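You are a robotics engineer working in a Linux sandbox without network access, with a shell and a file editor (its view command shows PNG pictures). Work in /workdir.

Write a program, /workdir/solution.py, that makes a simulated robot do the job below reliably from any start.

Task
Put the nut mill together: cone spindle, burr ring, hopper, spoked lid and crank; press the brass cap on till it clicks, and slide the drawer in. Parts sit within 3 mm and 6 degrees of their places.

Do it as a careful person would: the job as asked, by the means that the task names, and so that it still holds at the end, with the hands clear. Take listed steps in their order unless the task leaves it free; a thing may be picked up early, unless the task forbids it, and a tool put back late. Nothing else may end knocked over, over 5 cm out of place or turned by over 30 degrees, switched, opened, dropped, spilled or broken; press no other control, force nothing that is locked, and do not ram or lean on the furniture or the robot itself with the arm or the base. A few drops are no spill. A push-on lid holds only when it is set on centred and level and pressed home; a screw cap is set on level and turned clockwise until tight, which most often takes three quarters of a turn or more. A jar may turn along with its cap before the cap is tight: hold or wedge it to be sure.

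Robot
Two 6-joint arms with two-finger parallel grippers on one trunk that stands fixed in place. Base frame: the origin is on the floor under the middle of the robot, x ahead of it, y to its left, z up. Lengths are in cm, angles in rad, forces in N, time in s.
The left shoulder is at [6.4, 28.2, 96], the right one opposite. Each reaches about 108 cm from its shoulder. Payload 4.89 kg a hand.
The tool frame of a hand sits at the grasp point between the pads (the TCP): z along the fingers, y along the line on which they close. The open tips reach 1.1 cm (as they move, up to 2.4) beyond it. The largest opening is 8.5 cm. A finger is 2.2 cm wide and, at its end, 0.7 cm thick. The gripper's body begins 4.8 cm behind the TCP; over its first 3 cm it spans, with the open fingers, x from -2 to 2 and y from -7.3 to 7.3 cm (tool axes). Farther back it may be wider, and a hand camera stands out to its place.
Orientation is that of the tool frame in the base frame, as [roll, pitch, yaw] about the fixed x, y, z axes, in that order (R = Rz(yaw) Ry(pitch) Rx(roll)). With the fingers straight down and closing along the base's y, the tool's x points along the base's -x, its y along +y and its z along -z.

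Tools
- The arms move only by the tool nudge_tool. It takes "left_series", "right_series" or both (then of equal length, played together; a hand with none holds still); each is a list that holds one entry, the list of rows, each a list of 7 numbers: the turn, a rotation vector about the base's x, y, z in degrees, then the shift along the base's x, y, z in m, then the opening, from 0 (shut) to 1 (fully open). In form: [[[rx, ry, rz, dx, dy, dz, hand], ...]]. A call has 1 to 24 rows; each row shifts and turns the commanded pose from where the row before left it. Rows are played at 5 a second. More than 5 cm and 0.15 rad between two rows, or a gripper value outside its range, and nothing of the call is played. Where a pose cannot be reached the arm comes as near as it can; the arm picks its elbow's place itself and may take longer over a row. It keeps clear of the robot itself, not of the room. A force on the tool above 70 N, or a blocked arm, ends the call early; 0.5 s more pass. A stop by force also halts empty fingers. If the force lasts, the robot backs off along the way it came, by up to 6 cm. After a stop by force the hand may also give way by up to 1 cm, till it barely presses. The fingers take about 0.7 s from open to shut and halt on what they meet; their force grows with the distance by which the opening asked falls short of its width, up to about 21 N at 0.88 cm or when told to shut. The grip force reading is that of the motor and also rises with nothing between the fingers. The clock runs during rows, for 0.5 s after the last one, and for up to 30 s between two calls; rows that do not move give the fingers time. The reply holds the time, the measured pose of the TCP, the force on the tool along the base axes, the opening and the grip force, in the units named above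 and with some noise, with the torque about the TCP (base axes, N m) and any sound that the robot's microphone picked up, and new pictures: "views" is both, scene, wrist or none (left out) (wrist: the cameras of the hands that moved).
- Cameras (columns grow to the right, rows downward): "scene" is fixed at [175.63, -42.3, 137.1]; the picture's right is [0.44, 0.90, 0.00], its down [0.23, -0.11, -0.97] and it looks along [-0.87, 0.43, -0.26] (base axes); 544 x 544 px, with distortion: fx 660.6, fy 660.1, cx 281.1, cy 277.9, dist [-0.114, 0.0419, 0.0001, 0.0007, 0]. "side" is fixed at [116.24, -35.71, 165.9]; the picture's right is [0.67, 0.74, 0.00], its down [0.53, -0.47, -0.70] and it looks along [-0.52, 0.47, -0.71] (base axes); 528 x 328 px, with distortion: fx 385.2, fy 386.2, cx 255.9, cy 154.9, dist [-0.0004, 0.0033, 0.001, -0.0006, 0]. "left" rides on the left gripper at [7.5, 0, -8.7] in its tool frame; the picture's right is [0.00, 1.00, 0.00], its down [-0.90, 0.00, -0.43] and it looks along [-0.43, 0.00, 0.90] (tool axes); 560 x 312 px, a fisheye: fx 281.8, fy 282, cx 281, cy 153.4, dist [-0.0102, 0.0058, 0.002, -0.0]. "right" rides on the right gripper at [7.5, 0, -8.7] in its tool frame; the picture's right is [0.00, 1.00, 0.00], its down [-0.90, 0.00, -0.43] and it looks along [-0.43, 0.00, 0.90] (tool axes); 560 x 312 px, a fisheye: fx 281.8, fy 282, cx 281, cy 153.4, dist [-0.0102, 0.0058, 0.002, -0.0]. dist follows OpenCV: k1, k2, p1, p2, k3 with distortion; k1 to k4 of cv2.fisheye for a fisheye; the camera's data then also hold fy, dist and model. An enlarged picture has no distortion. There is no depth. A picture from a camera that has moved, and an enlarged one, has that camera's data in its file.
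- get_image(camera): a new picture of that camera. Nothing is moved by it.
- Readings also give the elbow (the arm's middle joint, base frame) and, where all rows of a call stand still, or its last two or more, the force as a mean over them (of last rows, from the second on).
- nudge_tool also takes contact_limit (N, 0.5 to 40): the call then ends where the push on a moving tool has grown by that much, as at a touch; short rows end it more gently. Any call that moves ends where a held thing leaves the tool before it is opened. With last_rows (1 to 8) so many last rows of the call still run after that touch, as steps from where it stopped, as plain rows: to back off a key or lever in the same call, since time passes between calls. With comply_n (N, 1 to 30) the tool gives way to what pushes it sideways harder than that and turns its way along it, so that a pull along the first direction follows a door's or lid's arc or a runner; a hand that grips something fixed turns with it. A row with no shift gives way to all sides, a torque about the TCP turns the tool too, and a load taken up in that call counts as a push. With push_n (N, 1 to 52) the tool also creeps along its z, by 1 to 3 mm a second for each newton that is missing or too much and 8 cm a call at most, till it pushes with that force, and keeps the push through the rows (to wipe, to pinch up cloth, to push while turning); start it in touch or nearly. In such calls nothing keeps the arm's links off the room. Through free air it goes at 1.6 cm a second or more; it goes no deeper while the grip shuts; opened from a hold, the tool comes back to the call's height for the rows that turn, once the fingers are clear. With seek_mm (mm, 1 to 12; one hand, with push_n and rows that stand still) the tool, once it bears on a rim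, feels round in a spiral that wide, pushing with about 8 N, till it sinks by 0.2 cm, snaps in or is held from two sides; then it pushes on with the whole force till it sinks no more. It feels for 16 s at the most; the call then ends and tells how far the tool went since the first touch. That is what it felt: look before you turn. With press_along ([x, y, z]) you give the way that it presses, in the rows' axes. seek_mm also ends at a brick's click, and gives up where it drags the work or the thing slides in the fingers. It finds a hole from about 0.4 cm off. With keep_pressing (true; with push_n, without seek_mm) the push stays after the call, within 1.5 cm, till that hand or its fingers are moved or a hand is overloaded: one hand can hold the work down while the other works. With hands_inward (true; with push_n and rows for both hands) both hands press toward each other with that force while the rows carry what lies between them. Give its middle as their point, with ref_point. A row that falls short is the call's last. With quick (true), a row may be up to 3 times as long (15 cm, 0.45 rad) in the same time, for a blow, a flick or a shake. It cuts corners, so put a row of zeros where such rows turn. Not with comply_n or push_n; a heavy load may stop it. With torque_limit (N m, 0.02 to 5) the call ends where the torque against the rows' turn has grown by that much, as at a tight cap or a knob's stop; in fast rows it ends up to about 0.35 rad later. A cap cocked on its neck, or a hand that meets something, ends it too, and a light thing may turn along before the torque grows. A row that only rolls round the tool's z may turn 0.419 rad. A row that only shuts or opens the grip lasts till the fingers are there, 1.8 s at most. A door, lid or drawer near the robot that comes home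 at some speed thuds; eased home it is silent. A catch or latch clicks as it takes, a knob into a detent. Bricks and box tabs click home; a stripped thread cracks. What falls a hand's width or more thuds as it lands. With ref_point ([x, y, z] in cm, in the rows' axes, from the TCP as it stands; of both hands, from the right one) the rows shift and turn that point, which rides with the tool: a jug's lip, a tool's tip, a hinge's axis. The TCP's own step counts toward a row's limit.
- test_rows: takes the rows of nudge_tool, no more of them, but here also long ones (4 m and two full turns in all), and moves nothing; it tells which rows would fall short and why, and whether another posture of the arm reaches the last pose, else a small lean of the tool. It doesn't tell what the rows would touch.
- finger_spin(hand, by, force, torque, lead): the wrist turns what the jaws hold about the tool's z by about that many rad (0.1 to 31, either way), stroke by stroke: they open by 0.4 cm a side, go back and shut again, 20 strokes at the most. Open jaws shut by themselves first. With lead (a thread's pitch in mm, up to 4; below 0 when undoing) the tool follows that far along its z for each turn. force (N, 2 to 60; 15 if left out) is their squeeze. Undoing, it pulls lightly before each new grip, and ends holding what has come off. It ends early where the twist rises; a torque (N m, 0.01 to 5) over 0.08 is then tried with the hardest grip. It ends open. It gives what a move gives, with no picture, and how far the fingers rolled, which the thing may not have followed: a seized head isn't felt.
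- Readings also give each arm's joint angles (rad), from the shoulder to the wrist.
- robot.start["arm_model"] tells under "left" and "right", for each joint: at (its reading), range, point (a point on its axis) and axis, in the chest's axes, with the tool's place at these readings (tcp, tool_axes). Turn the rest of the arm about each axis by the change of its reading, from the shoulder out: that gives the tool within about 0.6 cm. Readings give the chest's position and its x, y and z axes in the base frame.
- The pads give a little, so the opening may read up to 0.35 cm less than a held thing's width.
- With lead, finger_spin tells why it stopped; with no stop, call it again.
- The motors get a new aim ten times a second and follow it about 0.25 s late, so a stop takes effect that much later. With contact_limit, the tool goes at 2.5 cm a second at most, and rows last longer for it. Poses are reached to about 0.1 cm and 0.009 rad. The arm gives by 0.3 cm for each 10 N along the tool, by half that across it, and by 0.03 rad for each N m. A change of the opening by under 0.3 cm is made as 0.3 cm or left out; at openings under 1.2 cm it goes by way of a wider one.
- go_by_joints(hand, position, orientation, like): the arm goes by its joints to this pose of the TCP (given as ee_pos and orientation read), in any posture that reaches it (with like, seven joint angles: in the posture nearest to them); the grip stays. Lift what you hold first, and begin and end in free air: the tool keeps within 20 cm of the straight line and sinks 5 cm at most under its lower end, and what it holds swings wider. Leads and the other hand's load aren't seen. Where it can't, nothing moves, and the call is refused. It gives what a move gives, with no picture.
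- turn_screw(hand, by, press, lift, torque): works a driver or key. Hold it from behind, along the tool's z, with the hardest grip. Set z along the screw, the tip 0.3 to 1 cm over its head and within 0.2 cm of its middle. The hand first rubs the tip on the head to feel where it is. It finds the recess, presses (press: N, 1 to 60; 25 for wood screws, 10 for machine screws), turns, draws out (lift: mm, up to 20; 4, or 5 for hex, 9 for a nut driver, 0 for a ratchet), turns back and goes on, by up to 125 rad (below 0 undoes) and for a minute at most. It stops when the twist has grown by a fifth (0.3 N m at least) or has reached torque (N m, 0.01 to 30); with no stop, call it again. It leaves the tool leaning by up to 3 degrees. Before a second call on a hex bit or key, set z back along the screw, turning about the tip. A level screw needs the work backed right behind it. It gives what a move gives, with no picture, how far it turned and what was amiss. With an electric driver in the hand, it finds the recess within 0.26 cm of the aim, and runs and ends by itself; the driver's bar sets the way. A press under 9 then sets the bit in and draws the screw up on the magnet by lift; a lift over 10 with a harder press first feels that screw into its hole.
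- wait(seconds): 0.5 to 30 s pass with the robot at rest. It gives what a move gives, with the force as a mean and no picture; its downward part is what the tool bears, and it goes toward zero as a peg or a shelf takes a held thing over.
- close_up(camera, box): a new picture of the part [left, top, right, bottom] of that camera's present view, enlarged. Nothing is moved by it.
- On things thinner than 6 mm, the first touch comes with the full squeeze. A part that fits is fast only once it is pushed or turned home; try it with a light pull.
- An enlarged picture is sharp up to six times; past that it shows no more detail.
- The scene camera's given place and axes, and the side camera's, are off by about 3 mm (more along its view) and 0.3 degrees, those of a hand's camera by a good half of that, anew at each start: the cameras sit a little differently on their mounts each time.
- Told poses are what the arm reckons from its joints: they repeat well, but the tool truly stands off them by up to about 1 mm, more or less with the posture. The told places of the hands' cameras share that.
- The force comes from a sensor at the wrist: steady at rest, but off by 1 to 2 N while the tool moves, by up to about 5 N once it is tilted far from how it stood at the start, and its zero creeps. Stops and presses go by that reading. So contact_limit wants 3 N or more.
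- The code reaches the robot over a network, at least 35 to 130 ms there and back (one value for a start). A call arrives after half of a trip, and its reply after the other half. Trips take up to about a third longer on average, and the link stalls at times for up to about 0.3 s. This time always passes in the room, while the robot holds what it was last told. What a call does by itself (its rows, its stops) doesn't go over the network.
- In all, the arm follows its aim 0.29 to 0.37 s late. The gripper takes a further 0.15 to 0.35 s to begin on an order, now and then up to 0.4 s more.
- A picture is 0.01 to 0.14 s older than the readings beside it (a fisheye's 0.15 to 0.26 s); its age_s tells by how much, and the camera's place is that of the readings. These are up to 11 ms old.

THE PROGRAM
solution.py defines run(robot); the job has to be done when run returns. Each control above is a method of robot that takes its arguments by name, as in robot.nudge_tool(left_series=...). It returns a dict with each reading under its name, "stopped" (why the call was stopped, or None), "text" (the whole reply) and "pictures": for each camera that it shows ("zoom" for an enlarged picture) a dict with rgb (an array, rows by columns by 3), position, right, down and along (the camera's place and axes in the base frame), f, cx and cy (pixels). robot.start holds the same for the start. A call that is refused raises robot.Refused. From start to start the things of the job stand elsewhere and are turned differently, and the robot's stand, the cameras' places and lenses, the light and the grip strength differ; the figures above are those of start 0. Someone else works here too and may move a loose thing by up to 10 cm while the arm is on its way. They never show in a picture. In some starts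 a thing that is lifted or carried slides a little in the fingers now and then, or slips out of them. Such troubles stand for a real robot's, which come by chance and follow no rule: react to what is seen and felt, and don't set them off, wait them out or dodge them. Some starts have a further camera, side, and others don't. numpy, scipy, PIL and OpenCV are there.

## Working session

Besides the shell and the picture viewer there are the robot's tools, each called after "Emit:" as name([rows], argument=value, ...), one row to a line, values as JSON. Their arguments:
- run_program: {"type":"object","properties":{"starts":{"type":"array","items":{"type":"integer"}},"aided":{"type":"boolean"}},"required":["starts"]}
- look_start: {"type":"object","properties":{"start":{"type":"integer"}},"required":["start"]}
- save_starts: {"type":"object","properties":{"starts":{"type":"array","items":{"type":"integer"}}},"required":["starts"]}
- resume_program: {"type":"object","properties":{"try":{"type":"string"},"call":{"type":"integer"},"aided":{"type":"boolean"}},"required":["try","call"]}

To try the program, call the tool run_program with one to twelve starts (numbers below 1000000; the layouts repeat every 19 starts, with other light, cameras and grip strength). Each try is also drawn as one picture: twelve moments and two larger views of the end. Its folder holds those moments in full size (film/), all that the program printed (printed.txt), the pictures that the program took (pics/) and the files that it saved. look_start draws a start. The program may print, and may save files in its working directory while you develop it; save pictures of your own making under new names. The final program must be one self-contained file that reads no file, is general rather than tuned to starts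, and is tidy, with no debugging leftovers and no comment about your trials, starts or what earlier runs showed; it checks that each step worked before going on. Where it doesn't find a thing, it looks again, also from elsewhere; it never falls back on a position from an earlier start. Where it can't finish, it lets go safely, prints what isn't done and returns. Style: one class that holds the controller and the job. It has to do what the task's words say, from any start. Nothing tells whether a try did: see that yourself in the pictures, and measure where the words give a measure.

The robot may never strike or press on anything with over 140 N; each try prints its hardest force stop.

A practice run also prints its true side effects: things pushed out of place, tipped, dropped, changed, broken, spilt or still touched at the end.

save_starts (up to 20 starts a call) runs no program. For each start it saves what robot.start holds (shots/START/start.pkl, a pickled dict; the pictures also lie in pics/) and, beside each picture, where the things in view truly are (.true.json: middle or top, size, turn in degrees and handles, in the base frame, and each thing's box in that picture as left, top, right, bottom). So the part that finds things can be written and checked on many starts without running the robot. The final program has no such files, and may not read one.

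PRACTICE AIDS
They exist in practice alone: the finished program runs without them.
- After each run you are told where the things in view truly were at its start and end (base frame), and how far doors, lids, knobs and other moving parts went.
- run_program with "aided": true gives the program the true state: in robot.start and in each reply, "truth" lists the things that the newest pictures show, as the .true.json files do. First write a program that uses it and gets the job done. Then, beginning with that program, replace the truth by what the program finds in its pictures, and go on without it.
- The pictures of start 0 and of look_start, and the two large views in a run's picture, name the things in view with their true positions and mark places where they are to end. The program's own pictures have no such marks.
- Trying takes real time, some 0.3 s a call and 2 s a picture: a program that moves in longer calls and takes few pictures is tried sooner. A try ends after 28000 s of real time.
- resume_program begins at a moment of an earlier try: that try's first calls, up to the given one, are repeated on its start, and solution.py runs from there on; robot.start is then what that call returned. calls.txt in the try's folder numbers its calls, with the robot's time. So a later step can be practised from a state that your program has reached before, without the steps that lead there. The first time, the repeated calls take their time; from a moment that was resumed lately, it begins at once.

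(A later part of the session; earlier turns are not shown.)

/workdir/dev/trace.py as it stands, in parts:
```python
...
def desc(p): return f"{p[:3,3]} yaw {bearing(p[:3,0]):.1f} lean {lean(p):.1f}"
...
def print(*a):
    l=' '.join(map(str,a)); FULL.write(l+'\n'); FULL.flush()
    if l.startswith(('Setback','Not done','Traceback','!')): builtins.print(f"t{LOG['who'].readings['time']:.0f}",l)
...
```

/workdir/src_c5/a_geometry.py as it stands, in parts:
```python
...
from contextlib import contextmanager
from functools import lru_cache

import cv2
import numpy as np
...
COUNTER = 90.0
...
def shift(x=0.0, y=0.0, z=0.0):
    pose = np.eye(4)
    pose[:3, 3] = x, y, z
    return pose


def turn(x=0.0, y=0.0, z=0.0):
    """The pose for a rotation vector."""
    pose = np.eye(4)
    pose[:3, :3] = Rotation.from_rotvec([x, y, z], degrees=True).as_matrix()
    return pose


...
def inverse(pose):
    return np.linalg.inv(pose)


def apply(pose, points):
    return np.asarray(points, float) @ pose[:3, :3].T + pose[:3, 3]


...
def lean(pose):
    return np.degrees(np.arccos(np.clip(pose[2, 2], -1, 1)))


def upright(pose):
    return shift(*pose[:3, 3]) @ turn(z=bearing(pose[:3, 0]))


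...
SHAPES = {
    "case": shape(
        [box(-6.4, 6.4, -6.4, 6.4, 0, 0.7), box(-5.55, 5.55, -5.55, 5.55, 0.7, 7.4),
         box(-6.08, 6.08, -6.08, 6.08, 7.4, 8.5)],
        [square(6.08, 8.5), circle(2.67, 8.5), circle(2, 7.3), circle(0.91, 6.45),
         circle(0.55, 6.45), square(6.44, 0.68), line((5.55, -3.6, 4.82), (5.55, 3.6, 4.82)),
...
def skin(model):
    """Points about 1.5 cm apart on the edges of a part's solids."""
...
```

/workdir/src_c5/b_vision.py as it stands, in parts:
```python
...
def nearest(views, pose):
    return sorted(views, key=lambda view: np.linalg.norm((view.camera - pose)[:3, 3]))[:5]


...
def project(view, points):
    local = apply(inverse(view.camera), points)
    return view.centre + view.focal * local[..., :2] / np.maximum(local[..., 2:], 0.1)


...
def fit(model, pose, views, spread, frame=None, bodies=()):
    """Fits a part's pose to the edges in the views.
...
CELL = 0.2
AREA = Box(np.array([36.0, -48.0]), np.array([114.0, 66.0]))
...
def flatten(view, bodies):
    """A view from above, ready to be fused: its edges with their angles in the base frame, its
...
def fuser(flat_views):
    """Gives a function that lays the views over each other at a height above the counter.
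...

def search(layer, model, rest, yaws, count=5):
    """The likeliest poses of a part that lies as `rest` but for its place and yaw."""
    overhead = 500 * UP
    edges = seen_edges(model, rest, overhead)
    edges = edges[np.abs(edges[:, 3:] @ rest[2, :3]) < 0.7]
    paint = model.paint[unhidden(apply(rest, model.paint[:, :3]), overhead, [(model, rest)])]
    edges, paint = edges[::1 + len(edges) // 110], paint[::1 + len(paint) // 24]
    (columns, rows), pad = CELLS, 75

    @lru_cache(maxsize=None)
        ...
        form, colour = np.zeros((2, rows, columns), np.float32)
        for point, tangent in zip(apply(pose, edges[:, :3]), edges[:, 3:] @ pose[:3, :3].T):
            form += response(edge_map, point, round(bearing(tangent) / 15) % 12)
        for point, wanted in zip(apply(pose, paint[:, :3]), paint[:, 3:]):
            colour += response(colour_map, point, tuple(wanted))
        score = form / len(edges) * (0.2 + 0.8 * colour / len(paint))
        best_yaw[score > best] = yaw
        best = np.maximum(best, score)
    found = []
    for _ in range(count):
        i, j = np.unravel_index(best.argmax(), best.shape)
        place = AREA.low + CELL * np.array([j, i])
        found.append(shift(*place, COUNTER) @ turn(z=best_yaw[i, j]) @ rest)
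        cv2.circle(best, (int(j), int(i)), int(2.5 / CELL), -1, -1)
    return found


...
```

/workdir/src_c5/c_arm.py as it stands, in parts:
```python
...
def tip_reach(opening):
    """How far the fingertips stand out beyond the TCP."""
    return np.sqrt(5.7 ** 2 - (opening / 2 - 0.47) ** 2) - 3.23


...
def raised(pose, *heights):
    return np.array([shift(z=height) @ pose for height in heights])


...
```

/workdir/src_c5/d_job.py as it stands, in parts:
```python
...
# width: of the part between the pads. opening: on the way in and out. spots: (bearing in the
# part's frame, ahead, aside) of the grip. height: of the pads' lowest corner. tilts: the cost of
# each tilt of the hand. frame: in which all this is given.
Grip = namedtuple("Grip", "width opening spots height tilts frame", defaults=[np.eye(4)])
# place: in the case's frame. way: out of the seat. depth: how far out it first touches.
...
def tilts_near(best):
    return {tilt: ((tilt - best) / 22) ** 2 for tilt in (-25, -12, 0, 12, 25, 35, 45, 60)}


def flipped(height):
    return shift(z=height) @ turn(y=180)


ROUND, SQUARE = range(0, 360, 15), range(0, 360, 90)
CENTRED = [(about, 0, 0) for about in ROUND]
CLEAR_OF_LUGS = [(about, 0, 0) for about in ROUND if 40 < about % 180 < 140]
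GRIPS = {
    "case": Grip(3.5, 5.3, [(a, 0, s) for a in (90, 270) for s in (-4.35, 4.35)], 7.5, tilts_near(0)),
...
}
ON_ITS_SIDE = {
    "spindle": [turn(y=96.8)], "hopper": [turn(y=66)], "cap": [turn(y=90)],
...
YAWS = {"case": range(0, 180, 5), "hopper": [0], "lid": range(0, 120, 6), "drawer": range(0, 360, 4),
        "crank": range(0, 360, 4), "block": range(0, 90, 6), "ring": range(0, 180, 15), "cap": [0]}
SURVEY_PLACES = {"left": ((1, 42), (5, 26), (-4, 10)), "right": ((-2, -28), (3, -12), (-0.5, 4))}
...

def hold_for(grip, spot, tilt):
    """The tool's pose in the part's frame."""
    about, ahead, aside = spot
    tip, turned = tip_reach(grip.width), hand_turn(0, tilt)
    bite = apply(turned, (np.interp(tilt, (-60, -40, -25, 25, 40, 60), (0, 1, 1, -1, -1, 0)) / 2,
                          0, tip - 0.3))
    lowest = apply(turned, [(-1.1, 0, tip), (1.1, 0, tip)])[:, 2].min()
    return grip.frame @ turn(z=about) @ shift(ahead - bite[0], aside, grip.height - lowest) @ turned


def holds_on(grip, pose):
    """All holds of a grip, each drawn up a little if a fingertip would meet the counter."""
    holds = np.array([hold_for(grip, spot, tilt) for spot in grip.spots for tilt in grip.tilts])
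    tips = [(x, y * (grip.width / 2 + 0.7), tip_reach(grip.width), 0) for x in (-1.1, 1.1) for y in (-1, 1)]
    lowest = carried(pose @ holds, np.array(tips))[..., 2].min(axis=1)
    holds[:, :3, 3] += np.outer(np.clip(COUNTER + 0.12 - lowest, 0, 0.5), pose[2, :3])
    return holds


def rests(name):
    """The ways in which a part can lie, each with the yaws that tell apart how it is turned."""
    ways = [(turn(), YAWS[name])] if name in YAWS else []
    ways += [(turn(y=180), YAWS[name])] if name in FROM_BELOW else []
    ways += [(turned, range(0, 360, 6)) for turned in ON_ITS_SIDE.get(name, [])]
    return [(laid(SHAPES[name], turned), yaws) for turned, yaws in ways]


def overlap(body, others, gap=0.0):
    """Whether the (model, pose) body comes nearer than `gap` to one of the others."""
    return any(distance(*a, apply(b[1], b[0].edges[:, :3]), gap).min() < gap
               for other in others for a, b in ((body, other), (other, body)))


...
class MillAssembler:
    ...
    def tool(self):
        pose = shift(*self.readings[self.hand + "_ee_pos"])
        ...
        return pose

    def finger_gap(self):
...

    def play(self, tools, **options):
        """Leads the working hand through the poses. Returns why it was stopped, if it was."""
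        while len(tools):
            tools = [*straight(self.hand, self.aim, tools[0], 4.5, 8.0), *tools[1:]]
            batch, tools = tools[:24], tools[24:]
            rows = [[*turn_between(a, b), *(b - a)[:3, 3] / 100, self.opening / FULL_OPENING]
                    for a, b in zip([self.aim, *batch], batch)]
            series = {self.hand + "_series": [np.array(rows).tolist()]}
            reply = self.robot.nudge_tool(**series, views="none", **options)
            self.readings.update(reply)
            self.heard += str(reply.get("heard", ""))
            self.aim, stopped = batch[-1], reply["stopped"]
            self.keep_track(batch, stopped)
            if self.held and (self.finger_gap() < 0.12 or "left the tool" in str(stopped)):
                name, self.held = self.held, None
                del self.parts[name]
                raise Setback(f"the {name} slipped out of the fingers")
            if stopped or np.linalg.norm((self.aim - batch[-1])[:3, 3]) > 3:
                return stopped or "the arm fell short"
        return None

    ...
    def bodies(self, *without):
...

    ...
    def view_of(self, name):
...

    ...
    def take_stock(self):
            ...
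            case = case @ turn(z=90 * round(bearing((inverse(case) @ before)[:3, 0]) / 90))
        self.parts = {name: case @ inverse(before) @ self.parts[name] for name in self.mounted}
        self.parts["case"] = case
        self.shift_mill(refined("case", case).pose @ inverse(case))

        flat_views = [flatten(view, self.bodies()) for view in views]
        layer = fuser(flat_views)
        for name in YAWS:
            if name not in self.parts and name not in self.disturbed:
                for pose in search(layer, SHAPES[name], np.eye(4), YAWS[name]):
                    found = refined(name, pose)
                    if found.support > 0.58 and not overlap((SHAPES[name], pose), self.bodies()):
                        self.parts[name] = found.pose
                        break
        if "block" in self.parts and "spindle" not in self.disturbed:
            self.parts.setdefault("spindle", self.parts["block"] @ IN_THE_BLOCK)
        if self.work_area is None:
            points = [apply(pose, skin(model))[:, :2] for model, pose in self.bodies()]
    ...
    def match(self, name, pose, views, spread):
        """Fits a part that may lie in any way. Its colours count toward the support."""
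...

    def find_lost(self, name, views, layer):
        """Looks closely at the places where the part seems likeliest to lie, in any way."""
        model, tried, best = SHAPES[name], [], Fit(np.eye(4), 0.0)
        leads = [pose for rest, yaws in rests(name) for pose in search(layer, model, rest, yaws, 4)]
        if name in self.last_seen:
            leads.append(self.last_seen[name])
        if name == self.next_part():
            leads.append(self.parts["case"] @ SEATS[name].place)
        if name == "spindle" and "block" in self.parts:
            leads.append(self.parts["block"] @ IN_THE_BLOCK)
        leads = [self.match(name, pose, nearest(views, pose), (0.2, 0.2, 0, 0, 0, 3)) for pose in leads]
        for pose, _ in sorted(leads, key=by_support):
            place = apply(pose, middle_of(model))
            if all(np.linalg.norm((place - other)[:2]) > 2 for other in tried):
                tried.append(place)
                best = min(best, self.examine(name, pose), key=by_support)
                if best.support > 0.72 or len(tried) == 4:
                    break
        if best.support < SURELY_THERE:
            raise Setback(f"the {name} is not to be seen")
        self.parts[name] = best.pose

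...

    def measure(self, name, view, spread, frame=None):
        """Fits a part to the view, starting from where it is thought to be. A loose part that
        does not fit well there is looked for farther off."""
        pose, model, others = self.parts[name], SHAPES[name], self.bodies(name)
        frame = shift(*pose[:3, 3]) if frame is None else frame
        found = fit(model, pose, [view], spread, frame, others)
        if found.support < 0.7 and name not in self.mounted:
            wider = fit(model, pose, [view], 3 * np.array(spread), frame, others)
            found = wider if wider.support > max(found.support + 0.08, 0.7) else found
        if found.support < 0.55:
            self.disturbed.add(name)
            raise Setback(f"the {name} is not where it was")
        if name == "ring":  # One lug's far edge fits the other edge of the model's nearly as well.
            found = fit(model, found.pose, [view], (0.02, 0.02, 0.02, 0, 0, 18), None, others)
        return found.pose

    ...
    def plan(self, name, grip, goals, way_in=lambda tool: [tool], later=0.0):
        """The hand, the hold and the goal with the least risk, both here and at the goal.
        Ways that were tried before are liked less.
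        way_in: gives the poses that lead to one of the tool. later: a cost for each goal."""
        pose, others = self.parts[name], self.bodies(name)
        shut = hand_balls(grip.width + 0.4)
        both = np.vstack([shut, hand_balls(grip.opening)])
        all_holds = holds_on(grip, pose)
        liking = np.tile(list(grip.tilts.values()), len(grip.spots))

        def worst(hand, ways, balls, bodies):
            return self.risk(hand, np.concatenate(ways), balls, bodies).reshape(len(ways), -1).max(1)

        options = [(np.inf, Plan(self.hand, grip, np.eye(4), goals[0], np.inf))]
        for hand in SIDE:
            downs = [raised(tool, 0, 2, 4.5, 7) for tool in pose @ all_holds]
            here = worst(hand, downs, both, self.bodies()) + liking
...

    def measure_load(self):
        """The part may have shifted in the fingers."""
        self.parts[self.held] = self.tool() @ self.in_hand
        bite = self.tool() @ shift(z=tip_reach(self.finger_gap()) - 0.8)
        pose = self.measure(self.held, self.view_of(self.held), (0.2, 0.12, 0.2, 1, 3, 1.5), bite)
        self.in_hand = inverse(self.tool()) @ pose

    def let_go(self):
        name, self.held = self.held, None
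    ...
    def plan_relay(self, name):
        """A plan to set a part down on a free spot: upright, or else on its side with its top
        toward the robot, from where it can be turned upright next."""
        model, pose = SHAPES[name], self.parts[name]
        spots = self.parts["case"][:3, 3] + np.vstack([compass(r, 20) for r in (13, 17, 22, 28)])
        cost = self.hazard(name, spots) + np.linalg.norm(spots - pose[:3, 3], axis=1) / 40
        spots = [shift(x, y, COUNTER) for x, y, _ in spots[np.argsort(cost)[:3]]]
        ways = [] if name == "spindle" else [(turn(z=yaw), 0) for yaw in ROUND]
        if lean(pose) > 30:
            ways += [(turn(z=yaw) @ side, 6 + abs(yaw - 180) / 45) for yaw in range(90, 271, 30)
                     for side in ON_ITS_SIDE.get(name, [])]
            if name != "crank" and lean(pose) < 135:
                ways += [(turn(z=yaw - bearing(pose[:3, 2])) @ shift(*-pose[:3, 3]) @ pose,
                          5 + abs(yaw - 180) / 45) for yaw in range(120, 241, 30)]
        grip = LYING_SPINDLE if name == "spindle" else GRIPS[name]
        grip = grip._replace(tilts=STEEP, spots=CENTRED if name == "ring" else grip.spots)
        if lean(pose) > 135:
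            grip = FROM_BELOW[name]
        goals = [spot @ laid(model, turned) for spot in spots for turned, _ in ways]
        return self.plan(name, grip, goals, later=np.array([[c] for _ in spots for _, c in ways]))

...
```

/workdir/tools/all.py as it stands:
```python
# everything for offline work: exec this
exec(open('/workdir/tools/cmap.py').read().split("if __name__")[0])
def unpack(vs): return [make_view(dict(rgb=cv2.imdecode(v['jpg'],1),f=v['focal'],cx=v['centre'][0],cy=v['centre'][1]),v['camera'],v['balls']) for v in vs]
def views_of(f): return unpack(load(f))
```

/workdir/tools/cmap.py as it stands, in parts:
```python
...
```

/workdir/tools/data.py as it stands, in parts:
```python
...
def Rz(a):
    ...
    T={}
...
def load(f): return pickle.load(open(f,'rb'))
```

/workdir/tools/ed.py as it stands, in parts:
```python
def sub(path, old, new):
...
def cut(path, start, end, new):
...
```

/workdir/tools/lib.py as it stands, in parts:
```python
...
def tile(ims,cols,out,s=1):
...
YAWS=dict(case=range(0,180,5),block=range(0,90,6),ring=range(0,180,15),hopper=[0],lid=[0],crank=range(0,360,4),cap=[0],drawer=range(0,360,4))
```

View /workdir/runs/024_start33/film.png

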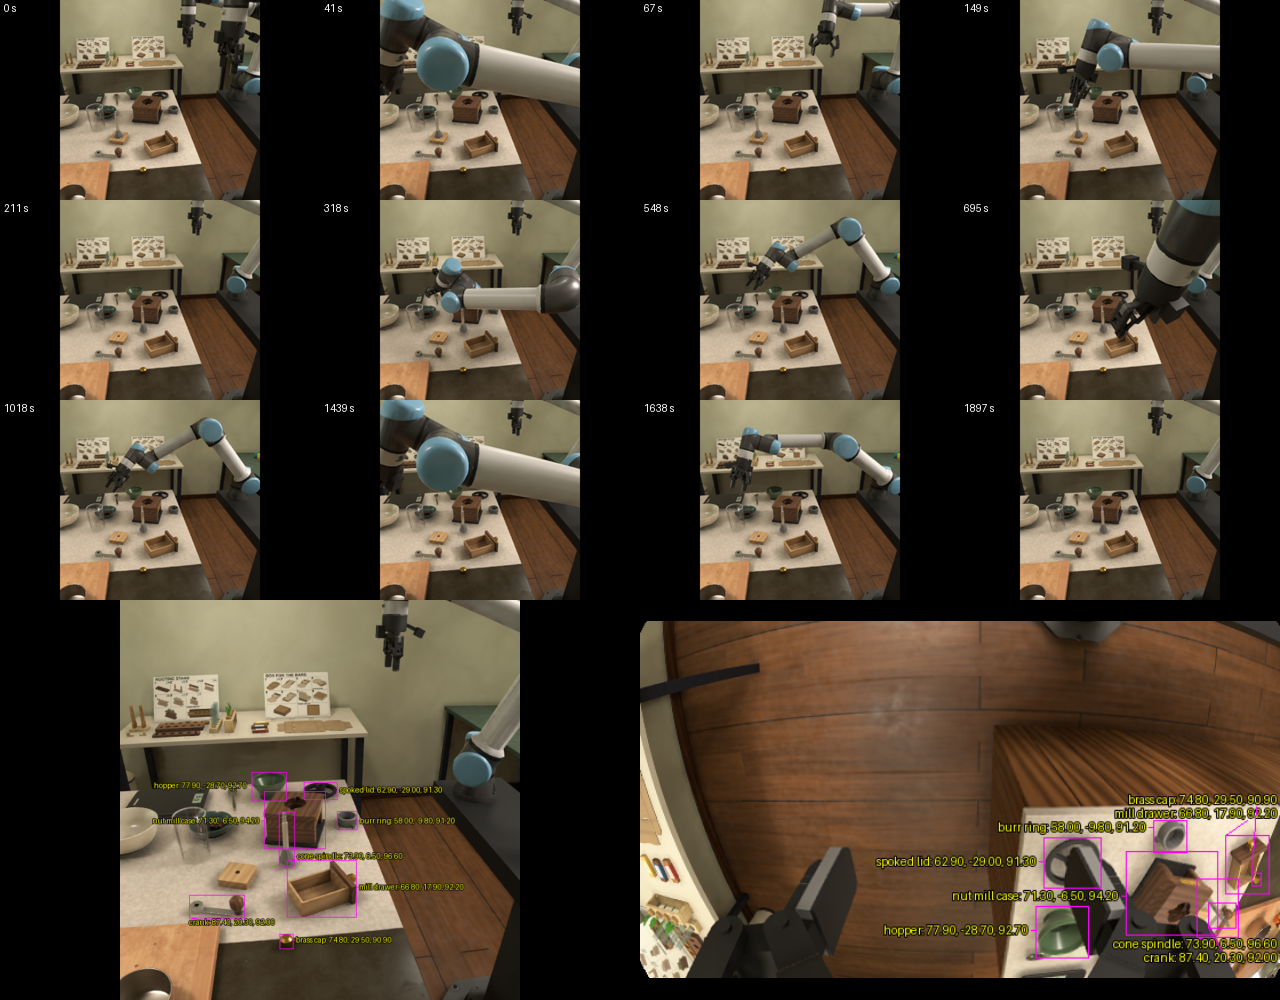

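```bash
cd /workdir; timeout 300 python3 tools/cmap.py /tmp/m.png runs/024_start36/stock4.pkl runs/024_start33/stock2.pkl; ls runs/024_start36/film | tail -4; cat tools/lib.py | head -60
```

```text
08_1065s.png
09_1450s.png
10_1617s.png
11_1876s.png
import sys,time; sys.path.insert(0,'/workdir/tools')
from data import *
for f in ('a_geometry','b_vision','c_arm'): exec(open(f'/workdir/src/{f}.py').read())
np.set_printoptions(precision=2,suppress=True,linewidth=170)
def toolof(L,h):
    T=np.eye(4);T[:3,:3]=Rotation.from_euler('xyz',L[h+'_orientation']).as_matrix();T[:3,3]=L[h+'_ee_pos'];return T
def viewof(f):
    pic,L=load(f);C=np.eye(4);C[:3,:3]=Rotation.from_matrix(np.c_[pic['right'],pic['down'],pic['along']]).as_matrix();C[:3,3]=pic['position']
    h=min(SIDE,key=lambda h:np.linalg.norm(np.array(L[h+'_ee_pos'])-pic['position']))
    return make_view(pic,C,carried(toolof(L,h)[None],hand_balls(L[h+'_opening']))[0])
def rgb(v): return np.clip(np.exp(v.light)-20,0,255).astype(np.uint8)[...,::-1].copy()
def overlay(v,items,im=None,bodies=()):
    im=rgb(v) if im is None else im
    for m,p in items:
        e=samples_in_view(m,p,v,bodies)
        for u,w in project(v,apply(p,e[:,:3])): cv2.circle(im,(int(round(u*16)),int(round(w*16))),14,(0,255,0),-1,cv2.LINE_AA,4)
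    return im
def tile(ims,cols,out,s=1):
    ims=[cv2.resize(i,(560,560)) for i in ims]
    while len(ims)%cols: ims.append(np.zeros_like(ims[0]))
    a=np.vstack([np.hstack(ims[i:i+cols]) for i in range(0,len(ims),cols)])
    cv2.imwrite(out,cv2.resize(a,None,fx=s,fy=s,interpolation=cv2.INTER_AREA))
YAWS=dict(case=range(0,180,5),block=range(0,90,6),ring=range(0,180,15),hopper=[0],lid=[0],crank=range(0,360,4),cap=[0],drawer=range(0,360,4))
```

View /tmp/m.png

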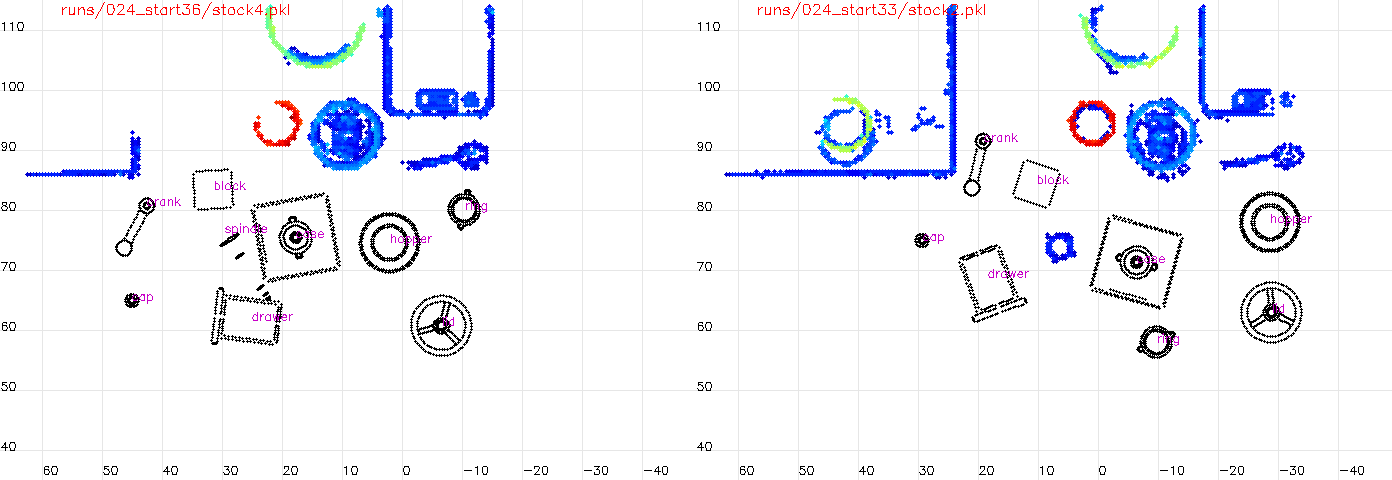

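```bash
cd /workdir; grep -n "stop=\|ROUTE" runs/024_start36/log.txt | head; cat > /tmp/t1.py <<'E'
exec(open('/workdir/tools/all.py').read())
ims=[]
for k in (2,3,4,5):
    vs=views_of(f'/workdir/runs/024_start36/survey{k}.pkl')
    P=np.array([68,25,91.])
    v=min(vs,key=lambda v:np.linalg.norm(v.camera[:2,3]-P[:2]-[0,4]))
    u=project(v,P[None])[0].astype(int); im=rgb(v); im=np.pad(im,((200,200),(200,200),(0,0)))
    ims.append(im[u[1]+60:u[1]+340,u[0]+60:u[0]+340])
tile(ims,4,'/tmp/m.png',0.7)
E
timeout 300 python3 /tmp/t1.py
```

```text
(no output)
```

View /tmp/m.png

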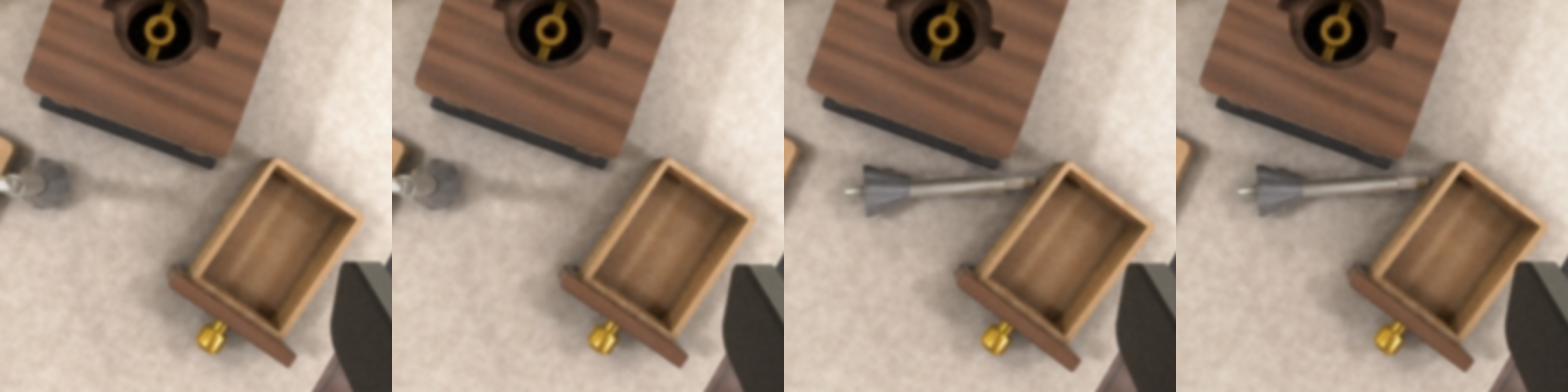

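```bash
cd /workdir; python3 - <<'E'
import re,glob
for f in sorted(glob.glob('runs/02[1-3]_*/log.txt')):
    for l in open(f):
        m=re.match(r'\s+fit(\d+) (\w+) sup ([\d.]+) \[(.*?)\].* d \[(.*?)\] r \[(.*?)\]',l)
        if m and m[2] not in('other','case'):
            z=float(m[4].split()[2]); d=[float(x) for x in m[5].split()]; r=[float(x) for x in m[6].split()]
            if z>92.3 and (sum(x*x for x in d)**.5>0.3 or max(map(abs,r[:2]))>2.5): print(f[5:16],m[1],m[2],m[3],z,d,r)
E
```

```text
021_start0/ 053 crank 0.75 92.92 [0.09, 0.07, -0.04] [-3.07, -5.49, -0.82]
021_start0/ 054 crank 0.82 109.39 [0.01, 0.3, -0.02] [11.22, -1.94, -0.32]
021_start0/ 055 spindle 0.93 95.12 [-0.3, -0.09, 0.0] [-0.05, 0.34, -5.03]
021_start1/ 031 hopper 0.93 92.61 [-0.56, -0.11, -0.19] [-2.38, 5.66, 0.6]
021_start1/ 055 spindle 0.83 95.08 [-0.35, -0.1, -0.0] [-0.22, 0.3, -0.3]
021_start1/ 058 crank 0.86 105.74 [-0.02, 0.05, -0.07] [-4.45, -1.0, -0.48]
021_start1/ 063 spindle 0.87 95.07 [0.26, 0.2, 0.0] [0.01, -0.04, -0.99]
021_start16 029 hopper 0.94 93.1 [0.14, -0.27, 0.08] [0.25, -0.5, -0.75]
021_start16 053 crank 0.87 106.0 [-0.0, -0.03, -0.02] [3.92, 2.07, 0.28]
021_start5/ 050 spindle 0.89 95.14 [0.13, -0.31, -0.0] [-0.07, -0.27, 1.71]
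021_start5/ 053 crank 0.90 106.13 [-0.03, -0.18, 0.09] [4.75, -1.02, -0.72]
021_start5/ 058 spindle 0.88 95.12 [-0.13, -0.41, 0.0] [0.03, 0.12, -1.11]
021_start6/ 038 hopper 0.89 109.16 [-1.27, 0.11, -0.29] [0.42, 8.75, 1.65]
021_start6/ 042 hopper 0.88 98.66 [-0.01, -0.2, -0.47] [-2.18, 0.41, 0.63]
021_start6/ 065 crank 0.86 106.05 [0.02, -0.15, 0.03] [3.39, -0.19, -0.23]
021_start8/ 055 spindle 0.90 95.03 [-0.14, -0.34, -0.0] [0.06, 0.07, -2.37]
021_start8/ 058 crank 0.93 105.84 [-0.02, 0.04, -0.02] [0.93, -5.11, 0.77]
021_start8/ 063 spindle 0.87 95.01 [-0.06, 0.33, 0.0] [0.08, 0.05, 0.24]
022_start16 053 crank 0.87 105.97 [-0.05, -0.01, -0.06] [3.8, 0.37, 0.28]
022_start23 032 hopper 0.94 93.2 [0.3, 0.08, 0.22] [2.27, -0.71, -1.47]
022_start23 051 crank 0.96 92.97 [-0.03, -0.14, -0.1] [-3.24, 3.46, 0.54]
022_start23 056 crank 0.92 106.16 [0.09, -0.13, 0.12] [4.14, -2.01, -0.59]
022_start23 059 cap 1.00 92.95 [0.08, -0.03, -0.06] [-2.67, -1.63, -0.02]
022_start28 030 hopper 0.89 92.91 [0.23, 0.2, 0.06] [-0.0, -0.0, -0.26]
022_start28 032 hopper 0.84 96.0 [0.31, 0.05, 0.07] [-0.07, 0.13, -1.16]
022_start28 065 spindle 0.86 95.12 [0.18, 0.48, -0.0] [0.11, -0.08, 1.09]
022_start28 074 drawer 0.74 93.5 [-0.03, 0.01, -0.67] [0.21, 0.19, -0.02]
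022_start29 021 ring 0.96 109.2 [-0.02, 0.1, -0.38] [1.21, 0.44, 0.38]
022_start29 052 crank 0.94 109.53 [0.11, 0.23, 0.03] [10.69, -3.9, -0.13]
022_start29 056 crank 0.96 106.07 [-0.07, -0.07, -0.04] [5.79, -2.12, -0.19]
022_start29 098 drawer 0.93 93.6 [-0.08, 0.02, -0.54] [0.19, 0.71, -0.18]
022_start30 031 ring 0.95 109.44 [-0.25, -0.24, -0.04] [-1.26, -1.47, 2.62]
022_start30 066 spindle 0.96 95.14 [-0.15, 0.31, 0.0] [0.26, -0.01, 0.48]
022_start30 069 crank 0.91 105.95 [-0.04, 0.02, -0.05] [0.45, -3.36, 0.36]
022_start30 074 spindle 0.95 95.09 [-0.37, -0.05, -0.01] [-0.02, 0.04, 0.67]
022_start31 029 hopper 0.96 93.08 [-0.12, 0.28, 0.07] [-0.49, 1.8, -1.48]
022_start31 056 crank 0.94 106.12 [0.05, 0.02, -0.01] [-3.11, 3.41, -0.93]
022_start31 066 cap 0.94 107.61 [0.1, 0.11, 0.13] [-1.9, 3.23, 0.01]
023_start22 053 crank 0.82 92.7 [-0.06, -0.1, -0.27] [-0.79, 2.51, -0.57]
023_start22 058 crank 0.79 105.74 [0.12, -0.05, -0.14] [3.05, 0.8, 0.8]
023_start22 063 spindle 0.90 94.95 [-0.15, -0.36, -0.0] [-0.09, 0.16, -0.8]
023_start32 029 hopper 0.93 92.44 [-0.5, -0.55, -0.46] [-6.27, 2.57, -1.55]
023_start32 053 crank 0.87 105.9 [-0.03, 0.03, 0.0] [4.6, 0.42, -0.02]
023_start33 053 crank 1.00 106.3 [0.02, -0.0, 0.13] [4.04, -2.14, -0.47]
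023_start34 058 crank 0.94 106.08 [0.03, 0.08, -0.04] [-0.12, 3.22, 0.19]
023_start37 053 crank 0.86 105.91 [0.09, -0.02, -0.06] [-2.33, 3.99, 0.14]
```

```bash
cd /workdir; timeout 300 python3 tools/fv.py runs/024_start32 /tmp/m.png 3 10 11 13; cat tools/ed.py
```

```text
def sub(path, old, new):
    s=open(path).read(); assert s.count(old)==1,(path,s.count(old),old[:60]); open(path,'w').write(s.replace(old,new))
def cut(path, start, end, new):
    s=open(path).read(); assert s.count(start)==1,(path,s.count(start),start); i=s.index(start); j=s.index(end,i) if end else len(s); open(path,'w').write(s[:i]+new+s[j:])
A,B,C,D=['/workdir/src/%s.py'%n for n in ('a_geometry','b_vision','c_arm','d_job')]
```

View /tmp/m.png

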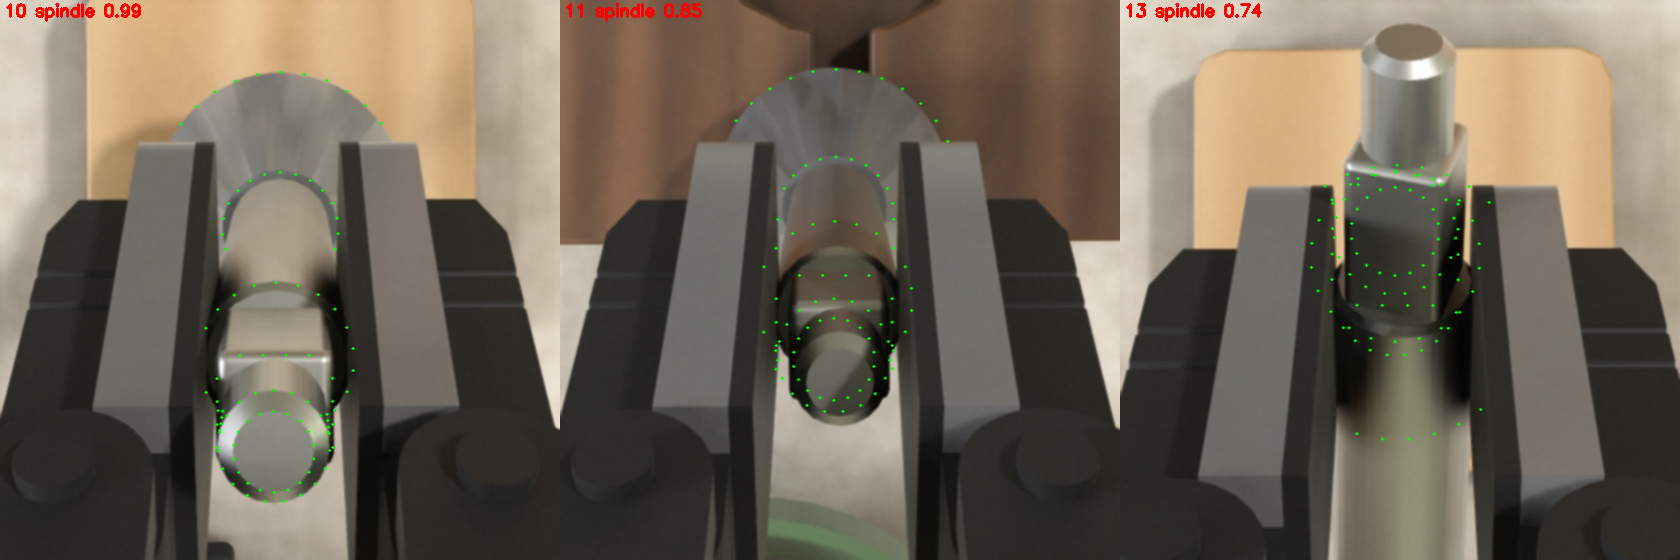

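```bash
cd /workdir; cat > /tmp/t2.py <<'E'
exec(open('/workdir/tools/all.py').read())
import glob,collections
def measure(model,pose,view,spread,frame,others,mode):
    found=fit(model,pose,[view],spread,frame,others)
    if mode==0 and found.support<0.7:
        w=fit(model,pose,[view],3*np.array(spread),frame,others)
        found=w if w.support>max(found.support+0.08,0.7) else found
    if mode==1:
        for z,t in((-0.6,0),(0,9),(0,-9)):
            seed=shift(z=z)@frame@turn(y=t)@inverse(frame)@pose
            w=fit(model,seed,[view],spread,frame,others)
            if w.support>found.support+0.03: found=w
    return found
cnt=collections.Counter()
for f in sorted(glob.glob('/workdir/runs/023_*/fit*.pkl')):
    d=load(f)
    if tuple(d['spread'])!=(0.2,0.12,0.2,1,3,1.5) or d['out'][2,3]<94: continue
    n=d['name']; cnt[n]+=1
    if cnt[n]>(5 if n=='spindle' else 3): continue
    v=unpack(d['views'])[0]; others=[(SHAPES[k],p) for k,p in d['bodies']]; fr=d['frame']; T=d['out']; s=''
    for mode in (0,1):
      for z,t in((0,0),(0.7,0),(0,11),(0,-11),(0.5,6)):
        r=measure(SHAPES[n],shift(z=z)@fr@turn(y=t)@inverse(fr)@T,v,d['spread'],fr,others,mode)
        s+=f' {np.linalg.norm((r.pose-T)[:3,3]):.2f}/{r.support:.2f}'
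      s+=' |'
    print(n.ljust(8),s)
E
timeout 550 python3 -u /tmp/t2.py
```

```text
spindle   0.01/0.97 0.19/0.97 0.02/0.97 2.12/0.76 0.13/0.96 | 0.01/0.97 0.19/0.97 0.02/0.97 0.01/0.96 0.13/0.96 |
ring      0.00/0.94 0.01/0.94 0.01/0.93 0.01/0.94 0.01/0.94 | 0.00/0.94 0.01/0.94 0.01/0.93 0.01/0.94 0.01/0.94 |
hopper    0.00/0.90 0.02/0.90 0.00/0.90 0.00/0.90 0.01/0.91 | 0.00/0.90 0.02/0.90 0.00/0.90 0.00/0.90 0.01/0.91 |
lid       0.00/0.81 0.01/0.81 0.00/0.81 0.00/0.81 0.00/0.81 | 0.00/0.81 0.01/0.81 0.00/0.81 0.00/0.81 0.00/0.81 |
crank     0.03/0.83 0.16/0.81 0.08/0.86 0.03/0.82 0.11/0.86 | 0.08/0.86 0.16/0.81 0.08/0.86 0.03/0.82 0.11/0.86 |
cap       0.00/0.98 0.05/0.98 0.01/0.98 0.01/0.98 0.03/0.98 | 0.00/0.98 0.05/0.98 0.01/0.98 0.01/0.98 0.03/0.98 |
cap       0.01/0.98 0.05/0.97 0.01/0.98 0.02/0.96 0.04/0.98 | 0.01/0.98 0.05/0.97 0.01/0.98 0.02/0.96 0.04/0.98 |
spindle   0.00/0.97 0.53/0.76 0.93/0.75 2.45/0.73 0.11/0.97 | 0.00/0.97 0.02/0.97 0.16/0.98 0.01/0.97 0.11/0.97 |
ring      0.00/0.96 0.01/0.96 0.01/0.96 0.01/0.96 0.01/0.95 | 0.00/0.96 0.01/0.96 0.01/0.96 0.01/0.96 0.01/0.95 |
hopper    0.00/0.95 0.03/0.94 0.01/0.94 0.00/0.94 0.03/0.94 | 0.00/0.95 0.03/0.94 0.01/0.94 0.00/0.94 0.03/0.94 |
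lid       0.00/0.93 0.01/0.93 0.00/0.93 0.00/0.93 0.00/0.93 | 0.00/0.93 0.01/0.93 0.00/0.93 0.00/0.93 0.00/0.93 |
crank     0.01/0.96 0.07/0.96 0.07/0.94 0.02/0.97 0.13/0.95 | 0.01/0.96 0.07/0.96 0.07/0.94 0.02/0.97 0.13/0.95 |
cap       0.00/0.97 0.04/0.97 0.01/0.97 0.01/0.97 0.03/0.97 | 0.00/0.97 0.04/0.97 0.01/0.97 0.01/0.97 0.03/0.97 |
drawer    0.00/0.94 0.00/0.94 0.01/0.94 0.01/0.95 0.00/0.94 | 0.00/0.94 0.00/0.94 0.01/0.94 0.01/0.95 0.00/0.94 |
spindle   0.00/0.99 1.03/0.85 0.02/0.98 1.81/0.81 0.10/0.98 | 0.00/0.99 0.02/0.98 0.02/0.98 0.00/0.98 0.10/0.98 |
ring      0.00/0.96 0.01/0.96 0.01/0.96 0.01/0.96 0.01/0.96 | 0.00/0.96 0.01/0.96 0.01/0.96 0.01/0.96 0.01/0.96 |
hopper    0.00/0.92 0.02/0.92 0.01/0.92 0.00/0.92 0.02/0.92 | 0.00/0.92 0.02/0.92 0.01/0.92 0.00/0.92 0.02/0.92 |
lid       0.00/0.95 0.01/0.95 0.00/0.95 0.00/0.95 0.00/0.95 | 0.00/0.95 0.01/0.95 0.00/0.95 0.00/0.95 0.00/0.95 |
crank     0.01/0.96 0.16/0.95 0.02/0.96 0.21/0.95 0.05/0.96 | 0.01/0.96 0.16/0.95 0.02/0.96 0.21/0.95 0.05/0.96 |
drawer    0.00/0.96 0.01/0.96 0.01/0.96 0.01/0.96 0.01/0.95 | 0.00/0.96 0.01/0.96 0.01/0.96 0.01/0.96 0.01/0.95 |
spindle   0.01/0.94 0.16/0.94 0.48/0.79 2.08/0.81 0.11/0.94 | 0.01/0.94 0.16/0.94 0.18/0.94 0.01/0.94 0.11/0.94 |
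```

```bash
cd /workdir; cat > /tmp/e1.py <<'E'
exec(open('/workdir/tools/ed.py').read())
# heights
sub(D,'''part's frame, ahead, aside) of the grip. height: of the pads' lowest corner. tilts: the cost of
# each tilt of the hand. frame: in which all this is given.
Grip = namedtuple("Grip", "width opening spots height tilts frame", defaults=[np.eye(4)])''',
'''part's frame, ahead, aside) of the grip. heights: of the pads' lowest corner. tilts: the cost of
# each tilt of the hand. frame: in which all this is given.
Grip = namedtuple("Grip", "width opening spots heights tilts frame", defaults=[np.eye(4)])''')
cut(D,'GRIPS = {','ON_ITS_SIDE = {','''ON_THE_TOP_PLATE = [(about, 0, aside) for about in (90, 270) for aside in (-4.35, 4.35)]
ON_THE_RIM = [(about, 0, aside) for about in ROUND for aside in (-4.78, 4.78)]
GRIPS = {
    "case": Grip(3.5, 5.3, ON_THE_TOP_PLATE, [7.5], tilts_near(0)),
    "spindle": Grip(1.2, 3.6, CENTRED, [8.3], tilts_near(25)),
    "ring": Grip(5.15, 7.0, CLEAR_OF_LUGS, [1.35], tilts_near(35)),
    "hopper": Grip(0.35, 2.2, ON_THE_RIM, [4.45], tilts_near(0)),
    "lid": Grip(2.6, 4.4, CENTRED, [1.3], tilts_near(25)),
    "crank": Grip(2.4, 4.0, [(a, 0, 0) for a in ROUND if 40 < a < 320], [0.6], tilts_near(25)),
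    "cap": Grip(2.1, 3.8, CENTRED, [0.25], tilts_near(25)),
    "drawer": Grip(7.2, 8.5, [(180, -x, 0) for x in (2.0, 2.8, 3.6)], [1.0], tilts_near(25)),
}
ASTRIDE_KNOB = Grip(3.2, 3.2, [(0, 8.4, 0), (180, -8.4, 0)], [1.2], tilts_near(35))
ON_THE_CAP = Grip(0.0, 0.0, CENTRED, [2.2], tilts_near(0))

# A part that has fallen is turned upright, by way of its side if it is upside down.
STEEP = {tilt: (abs(tilt) / 65) ** 4 for tilt in (-90, -65, -55, -45, -30, 0, 30, 45, 55, 65, 90)}
LYING_SPINDLE = Grip(1.2, 2.6, CENTRED, [4.8, 6.3, 7.8], {45: 0.5, 55: 0.0, 65: 0.5, 75: 2.0})
ANYHOW = {tilt: ((tilt - 90) / 40) ** 2 for tilt in range(45, 136, 15)}
FROM_BELOW = {
    "ring": Grip(5.15, 7.0, CLEAR_OF_LUGS, [0.3], STEEP, flipped(2.4)),
    "hopper": Grip(6.06, 7.8, CENTRED, [4.3], STEEP, flipped(5.5)),
    "cap": Grip(2.1, 3.8, CENTRED, [0.2], STEEP, flipped(1.82)),
}
''')
sub(D,'def hold_for(grip, spot, tilt):','def hold_for(grip, spot, height, tilt):')
sub(D,'aside, grip.height - lowest)','aside, height - lowest)')
sub(D,'''    holds = np.array([hold_for(grip, spot, tilt) for spot in grip.spots for tilt in grip.tilts])
''','''    holds = np.array([hold_for(grip, *way) for way in product(grip.spots, grip.heights, grip.tilts)])
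''')
sub(A,'from functools import lru_cache\n','from functools import lru_cache\nfrom itertools import product\n')
sub(D,'liking = np.tile(list(grip.tilts.values()), len(grip.spots))','liking = np.resize(list(grip.tilts.values()), len(all_holds))')
sub(D,'''    ways = [(turn(), YAWS[name])] if name in YAWS else []
''','''    ways = [(turn(), YAWS[name])]
''')
sub(D,'''"ring": range(0, 180, 15), "cap": [0]}''','''"ring": range(0, 180, 15), "cap": [0],
        "spindle": range(0, 90, 15)}''')
sub(D,'''            if name not in self.parts and name not in self.disturbed:
                for pose''','''            if name not in (*self.parts, *self.disturbed, "spindle"):
                for pose''')
sub(D,'''        grip = LYING_SPINDLE if name == "spindle" else GRIPS[name]
        grip = grip._replace(tilts=STEEP, spots=CENTRED if name == "ring" else grip.spots)
        if lean(pose) > 135:
            grip = FROM_BELOW[name]
''','''        grip = GRIPS[name]._replace(tilts=STEEP)
        if lean(pose) > 135:
            grip = FROM_BELOW[name]
        elif name == "ring":
            grip = grip._replace(spots=CENTRED)
        elif name == "spindle":
            grip = LYING_SPINDLE._replace(tilts=ANYHOW)
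''')
# slip lead
sub(D,'''                name, self.held = self.held, None
                del self.parts[name]
''','''                name, self.held = self.held, None
                del self.parts[name]
                self.last_seen[name] = self.tool() @ self.in_hand
''')
sub(D,'''        leads = [pose for rest, yaws in rests(name) for pose in search(layer, model, rest, yaws, 4)]
        if name in self.last_seen:
            leads.append(self.last_seen[name])
''','''        last = self.last_seen.get(name)
        leads = [pose for way in rests(name) for pose in search(layer, model, *way, 4, last)]
        if last is not None:
            leads.append(self.fallen(name, last))
''')
sub(D,'''    def find_lost(self''','''    def fallen(self, name, pose):
        """Where a part would come to rest if it sank straight down from that pose."""
        model, others = SHAPES[name], self.bodies(name)
        pose = upright(pose) if lean(pose) < 20 else pose
        height = apply(pose, skin(model))[:, 2].min() - COUNTER
        way = raised(pose, *np.linspace(0, -height, int(abs(height) / 0.2) + 2))
        return next((pose for pose in way if overlap((model, pose), others, -0.1)), way[-1])

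    def find_lost(self''')
sub(B,'''def search(layer, model, rest, yaws, count=5):
    """The likeliest poses of a part that lies as `rest` but for its place and yaw."""''','''def search(layer, model, rest, yaws, count=5, near=None):
    """The likeliest poses of a part that lies as `rest` but for its place and yaw.
    near: a pose around which it is more likely."""''')
sub(B,'''    found = []
    for _ in range(count):
''','''    if near is not None:
        places = AREA.low + CELL * np.dstack(np.meshgrid(range(columns), range(rows)))
        best *= 1 + np.exp(-(np.linalg.norm(places - near[:2, 3], axis=2) / 15) ** 2)
    found = []
    for _ in range(count):
''')
# slides
cut(D,'    def measure(self, name, view','        if found.support < 0.7 and name','''    def measure(self, name, view, spread, frame=None, slides=()):
        """Fits a part to the view, starting from where it is thought to be. A loose part that
        does not fit well there is looked for after each of the slides, and then farther off."""
        pose, model, others = self.parts[name], SHAPES[name], self.bodies(name)
        frame = shift(*pose[:3, 3]) if frame is None else frame
        found = fit(model, pose, [view], spread, frame, others)
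        for slide in slides:
            if found.support < 0.9:
                slid = fit(model, slide @ pose, [view], spread, frame, others)
                found = slid if slid.support > found.support + 0.04 else found
''')
cut(D,'    def measure_load(self):','        self.in_hand = inverse(self.tool()) @ pose\n\n    def let_go','''    def measure_load(self):
        """The part may have sunk or swung in the fingers."""
        name, bite = self.held, self.tool() @ shift(z=tip_reach(self.finger_gap()) - 0.8)
        self.parts[name] = self.tool() @ self.in_hand
        slides = [shift(z=-sunk) @ bite @ turn(y=swung) @ inverse(bite)
                  for sunk, swung in ((0.7, 0), (0.2, 9), (0.2, -9), (1.5, 0))]
        pose = self.measure(name, self.view_of(name), (0.2, 0.12, 0.2, 1, 3, 1.5), bite, slides)
''')
E
python3 /tmp/e1.py; sed -i 's/^YAWS=.*//' tools/lib.py; cat tools/restock.py
cat > /tmp/t3.py <<'E'
exec(open('/workdir/tools/all.py').read())
for st,k,slip in ((36,2,(77.57,29.56)),(36,4,(77.57,29.56)),(33,2,(74,6.5)),(16,2,None)):
    r=f'/workdir/runs/024_start{st}/'
    if slip is None:
        l=[l for l in open(r+'log.txt') if 'SLIP' in l][0]; slip=[float(x) for x in l.split('[')[1].split(']')[0].split()][:2]
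    J=job(st,r+f'stock{k}.pkl'); J.parts.pop('spindle',None); views=views_of(r+f'survey{k}.pkl')
    layer=fuser([flatten(v,[(SHAPES['case'],J.parts['case'])]) for v in views]); name='spindle'; model=SHAPES[name]
    last=shift(*slip,95); t=time.time()
    leads=[pose for way in rests(name) for pose in search(layer,model,*way,4,last)]+[J.fallen(name,last)]
    print(st,k,slip,round(time.time()-t))
    for p in leads:
        m=J.match(name,p,nearest(views,p),(0.2,0.2,0,0,0,3)); print('   %.2f'%m.support,desc(m.pose))
E
timeout 550 python3 -u /tmp/t3.py
```

```text
# restock.py out survey.pkl... : rerun take_stock on saved surveys (nothing mounted)
exec(open('/workdir/tools/cmap.py').read().split("if __name__")[0])
def views_of(f): return [make_view(dict(rgb=cv2.imdecode(v['jpg'],1),f=v['focal'],cx=v['centre'][0],cy=v['centre'][1]),v['camera'],v['balls']) for v in load(f)]
if __name__=='__main__' and len(sys.argv)>2:
    ims=[]
    for f in sys.argv[2:]:
        J=job(0); J.parts={}; vs=views_of(f); J.survey=lambda:vs; J.take_stock()
        pickle.dump((J.parts,J.clutter.data,{}),open(f.replace('survey','restock'),'wb'))
        ims.append(cmap(J.parts,J.clutter.data,f))
    if len(ims)%2: ims.append(ims[0]*0)
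    cv2.imwrite(sys.argv[1],np.vstack([np.hstack(ims[i:i+2]) for i in range(0,len(ims),2)]))
36 2 (77.57, 29.56) 7
   0.82 [77.5  29.47 90.  ] yaw 30.5 lean 0.0
   0.30 [81.44 42.41 90.  ] yaw 59.8 lean 0.0
   0.26 [80.06 45.69 90.  ] yaw 0.2 lean 0.0
   0.00 [79.21 24.19 90.  ] yaw 0.5 lean 0.0
   0.00 [81.14 23.97 91.9 ] yaw 6.0 lean 96.8
   0.63 [78.07 22.65 91.9 ] yaw -6.1 lean 96.8
   0.36 [79.24 38.22 91.9 ] yaw 95.0 lean 96.8
   0.00 [75.07 25.63 91.9 ] yaw -160.3 lean 96.8
   0.82 [77.49 29.48 90.  ] yaw 0.3 lean 0.0
36 4 (77.57, 29.56) 5
   0.30 [81.43 42.43 90.  ] yaw 59.8 lean 0.0
   0.40 [74.02 27.9  90.  ] yaw 30.4 lean 0.0
   0.33 [ 79.71 -10.51  90.  ] yaw 0.4 lean 0.0
   0.33 [68.83 27.21 90.  ] yaw 30.0 lean 0.0
   0.75 [76.26 29.38 91.9 ] yaw 33.7 lean 96.8
   0.36 [79.36 38.21 91.9 ] yaw 93.8 lean 96.8
   0.00 [80.28 26.99 91.9 ] yaw 21.7 lean 96.8
   0.37 [66.5  25.58 91.9 ] yaw -169.6 lean 96.8
   0.21 [77.44 29.56 90.  ] yaw 0.1 lean 0.0
33 2 (74, 6.5) 5
   0.64 [73.97  6.38 90.  ] yaw 45.4 lean 0.0
   0.00 [ 63.44 -28.4   90.  ] yaw 45.0 lean 0.0
   0.00 [57.31 -9.75 90.  ] yaw 45.2 lean 0.0
   0.00 [68.09 -0.52 90.  ] yaw 45.2 lean 0.0
   0.40 [67.49  3.3  91.9 ] yaw 151.3 lean 96.8
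   0.00 [68.43  1.21 91.9 ] yaw 69.2 lean 96.8
   0.00 [77.06 -2.68 91.9 ] yaw -20.9 lean 96.8
   0.43 [ 96.99 -18.24  91.9 ] yaw 88.6 lean 96.8
   0.63 [73.98  6.36 90.  ] yaw -0.4 lean 0.0
16 2 [87.01, 29.34] 5
   0.78 [86.99 29.27 90.  ] yaw 15.4 lean 0.0
   0.00 [89.98 23.61 90.  ] yaw 74.8 lean 0.0
   0.38 [ 98.91 -11.97  90.  ] yaw 60.2 lean 0.0
   0.23 [86.49 33.5  90.  ] yaw -0.3 lean 0.0
   0.44 [93.47 26.34 91.9 ] yaw 19.2 lean 96.8
   0.33 [86.29 28.2  91.9 ] yaw -125.0 lean 96.8
   0.31 [88.37 35.08 91.9 ] yaw 13.9 lean 96.8
   0.00 [95.74 23.22 91.9 ] yaw 3.4 lean 96.8
   0.78 [86.99 29.28 90.  ] yaw 0.6 lean 0.0
```

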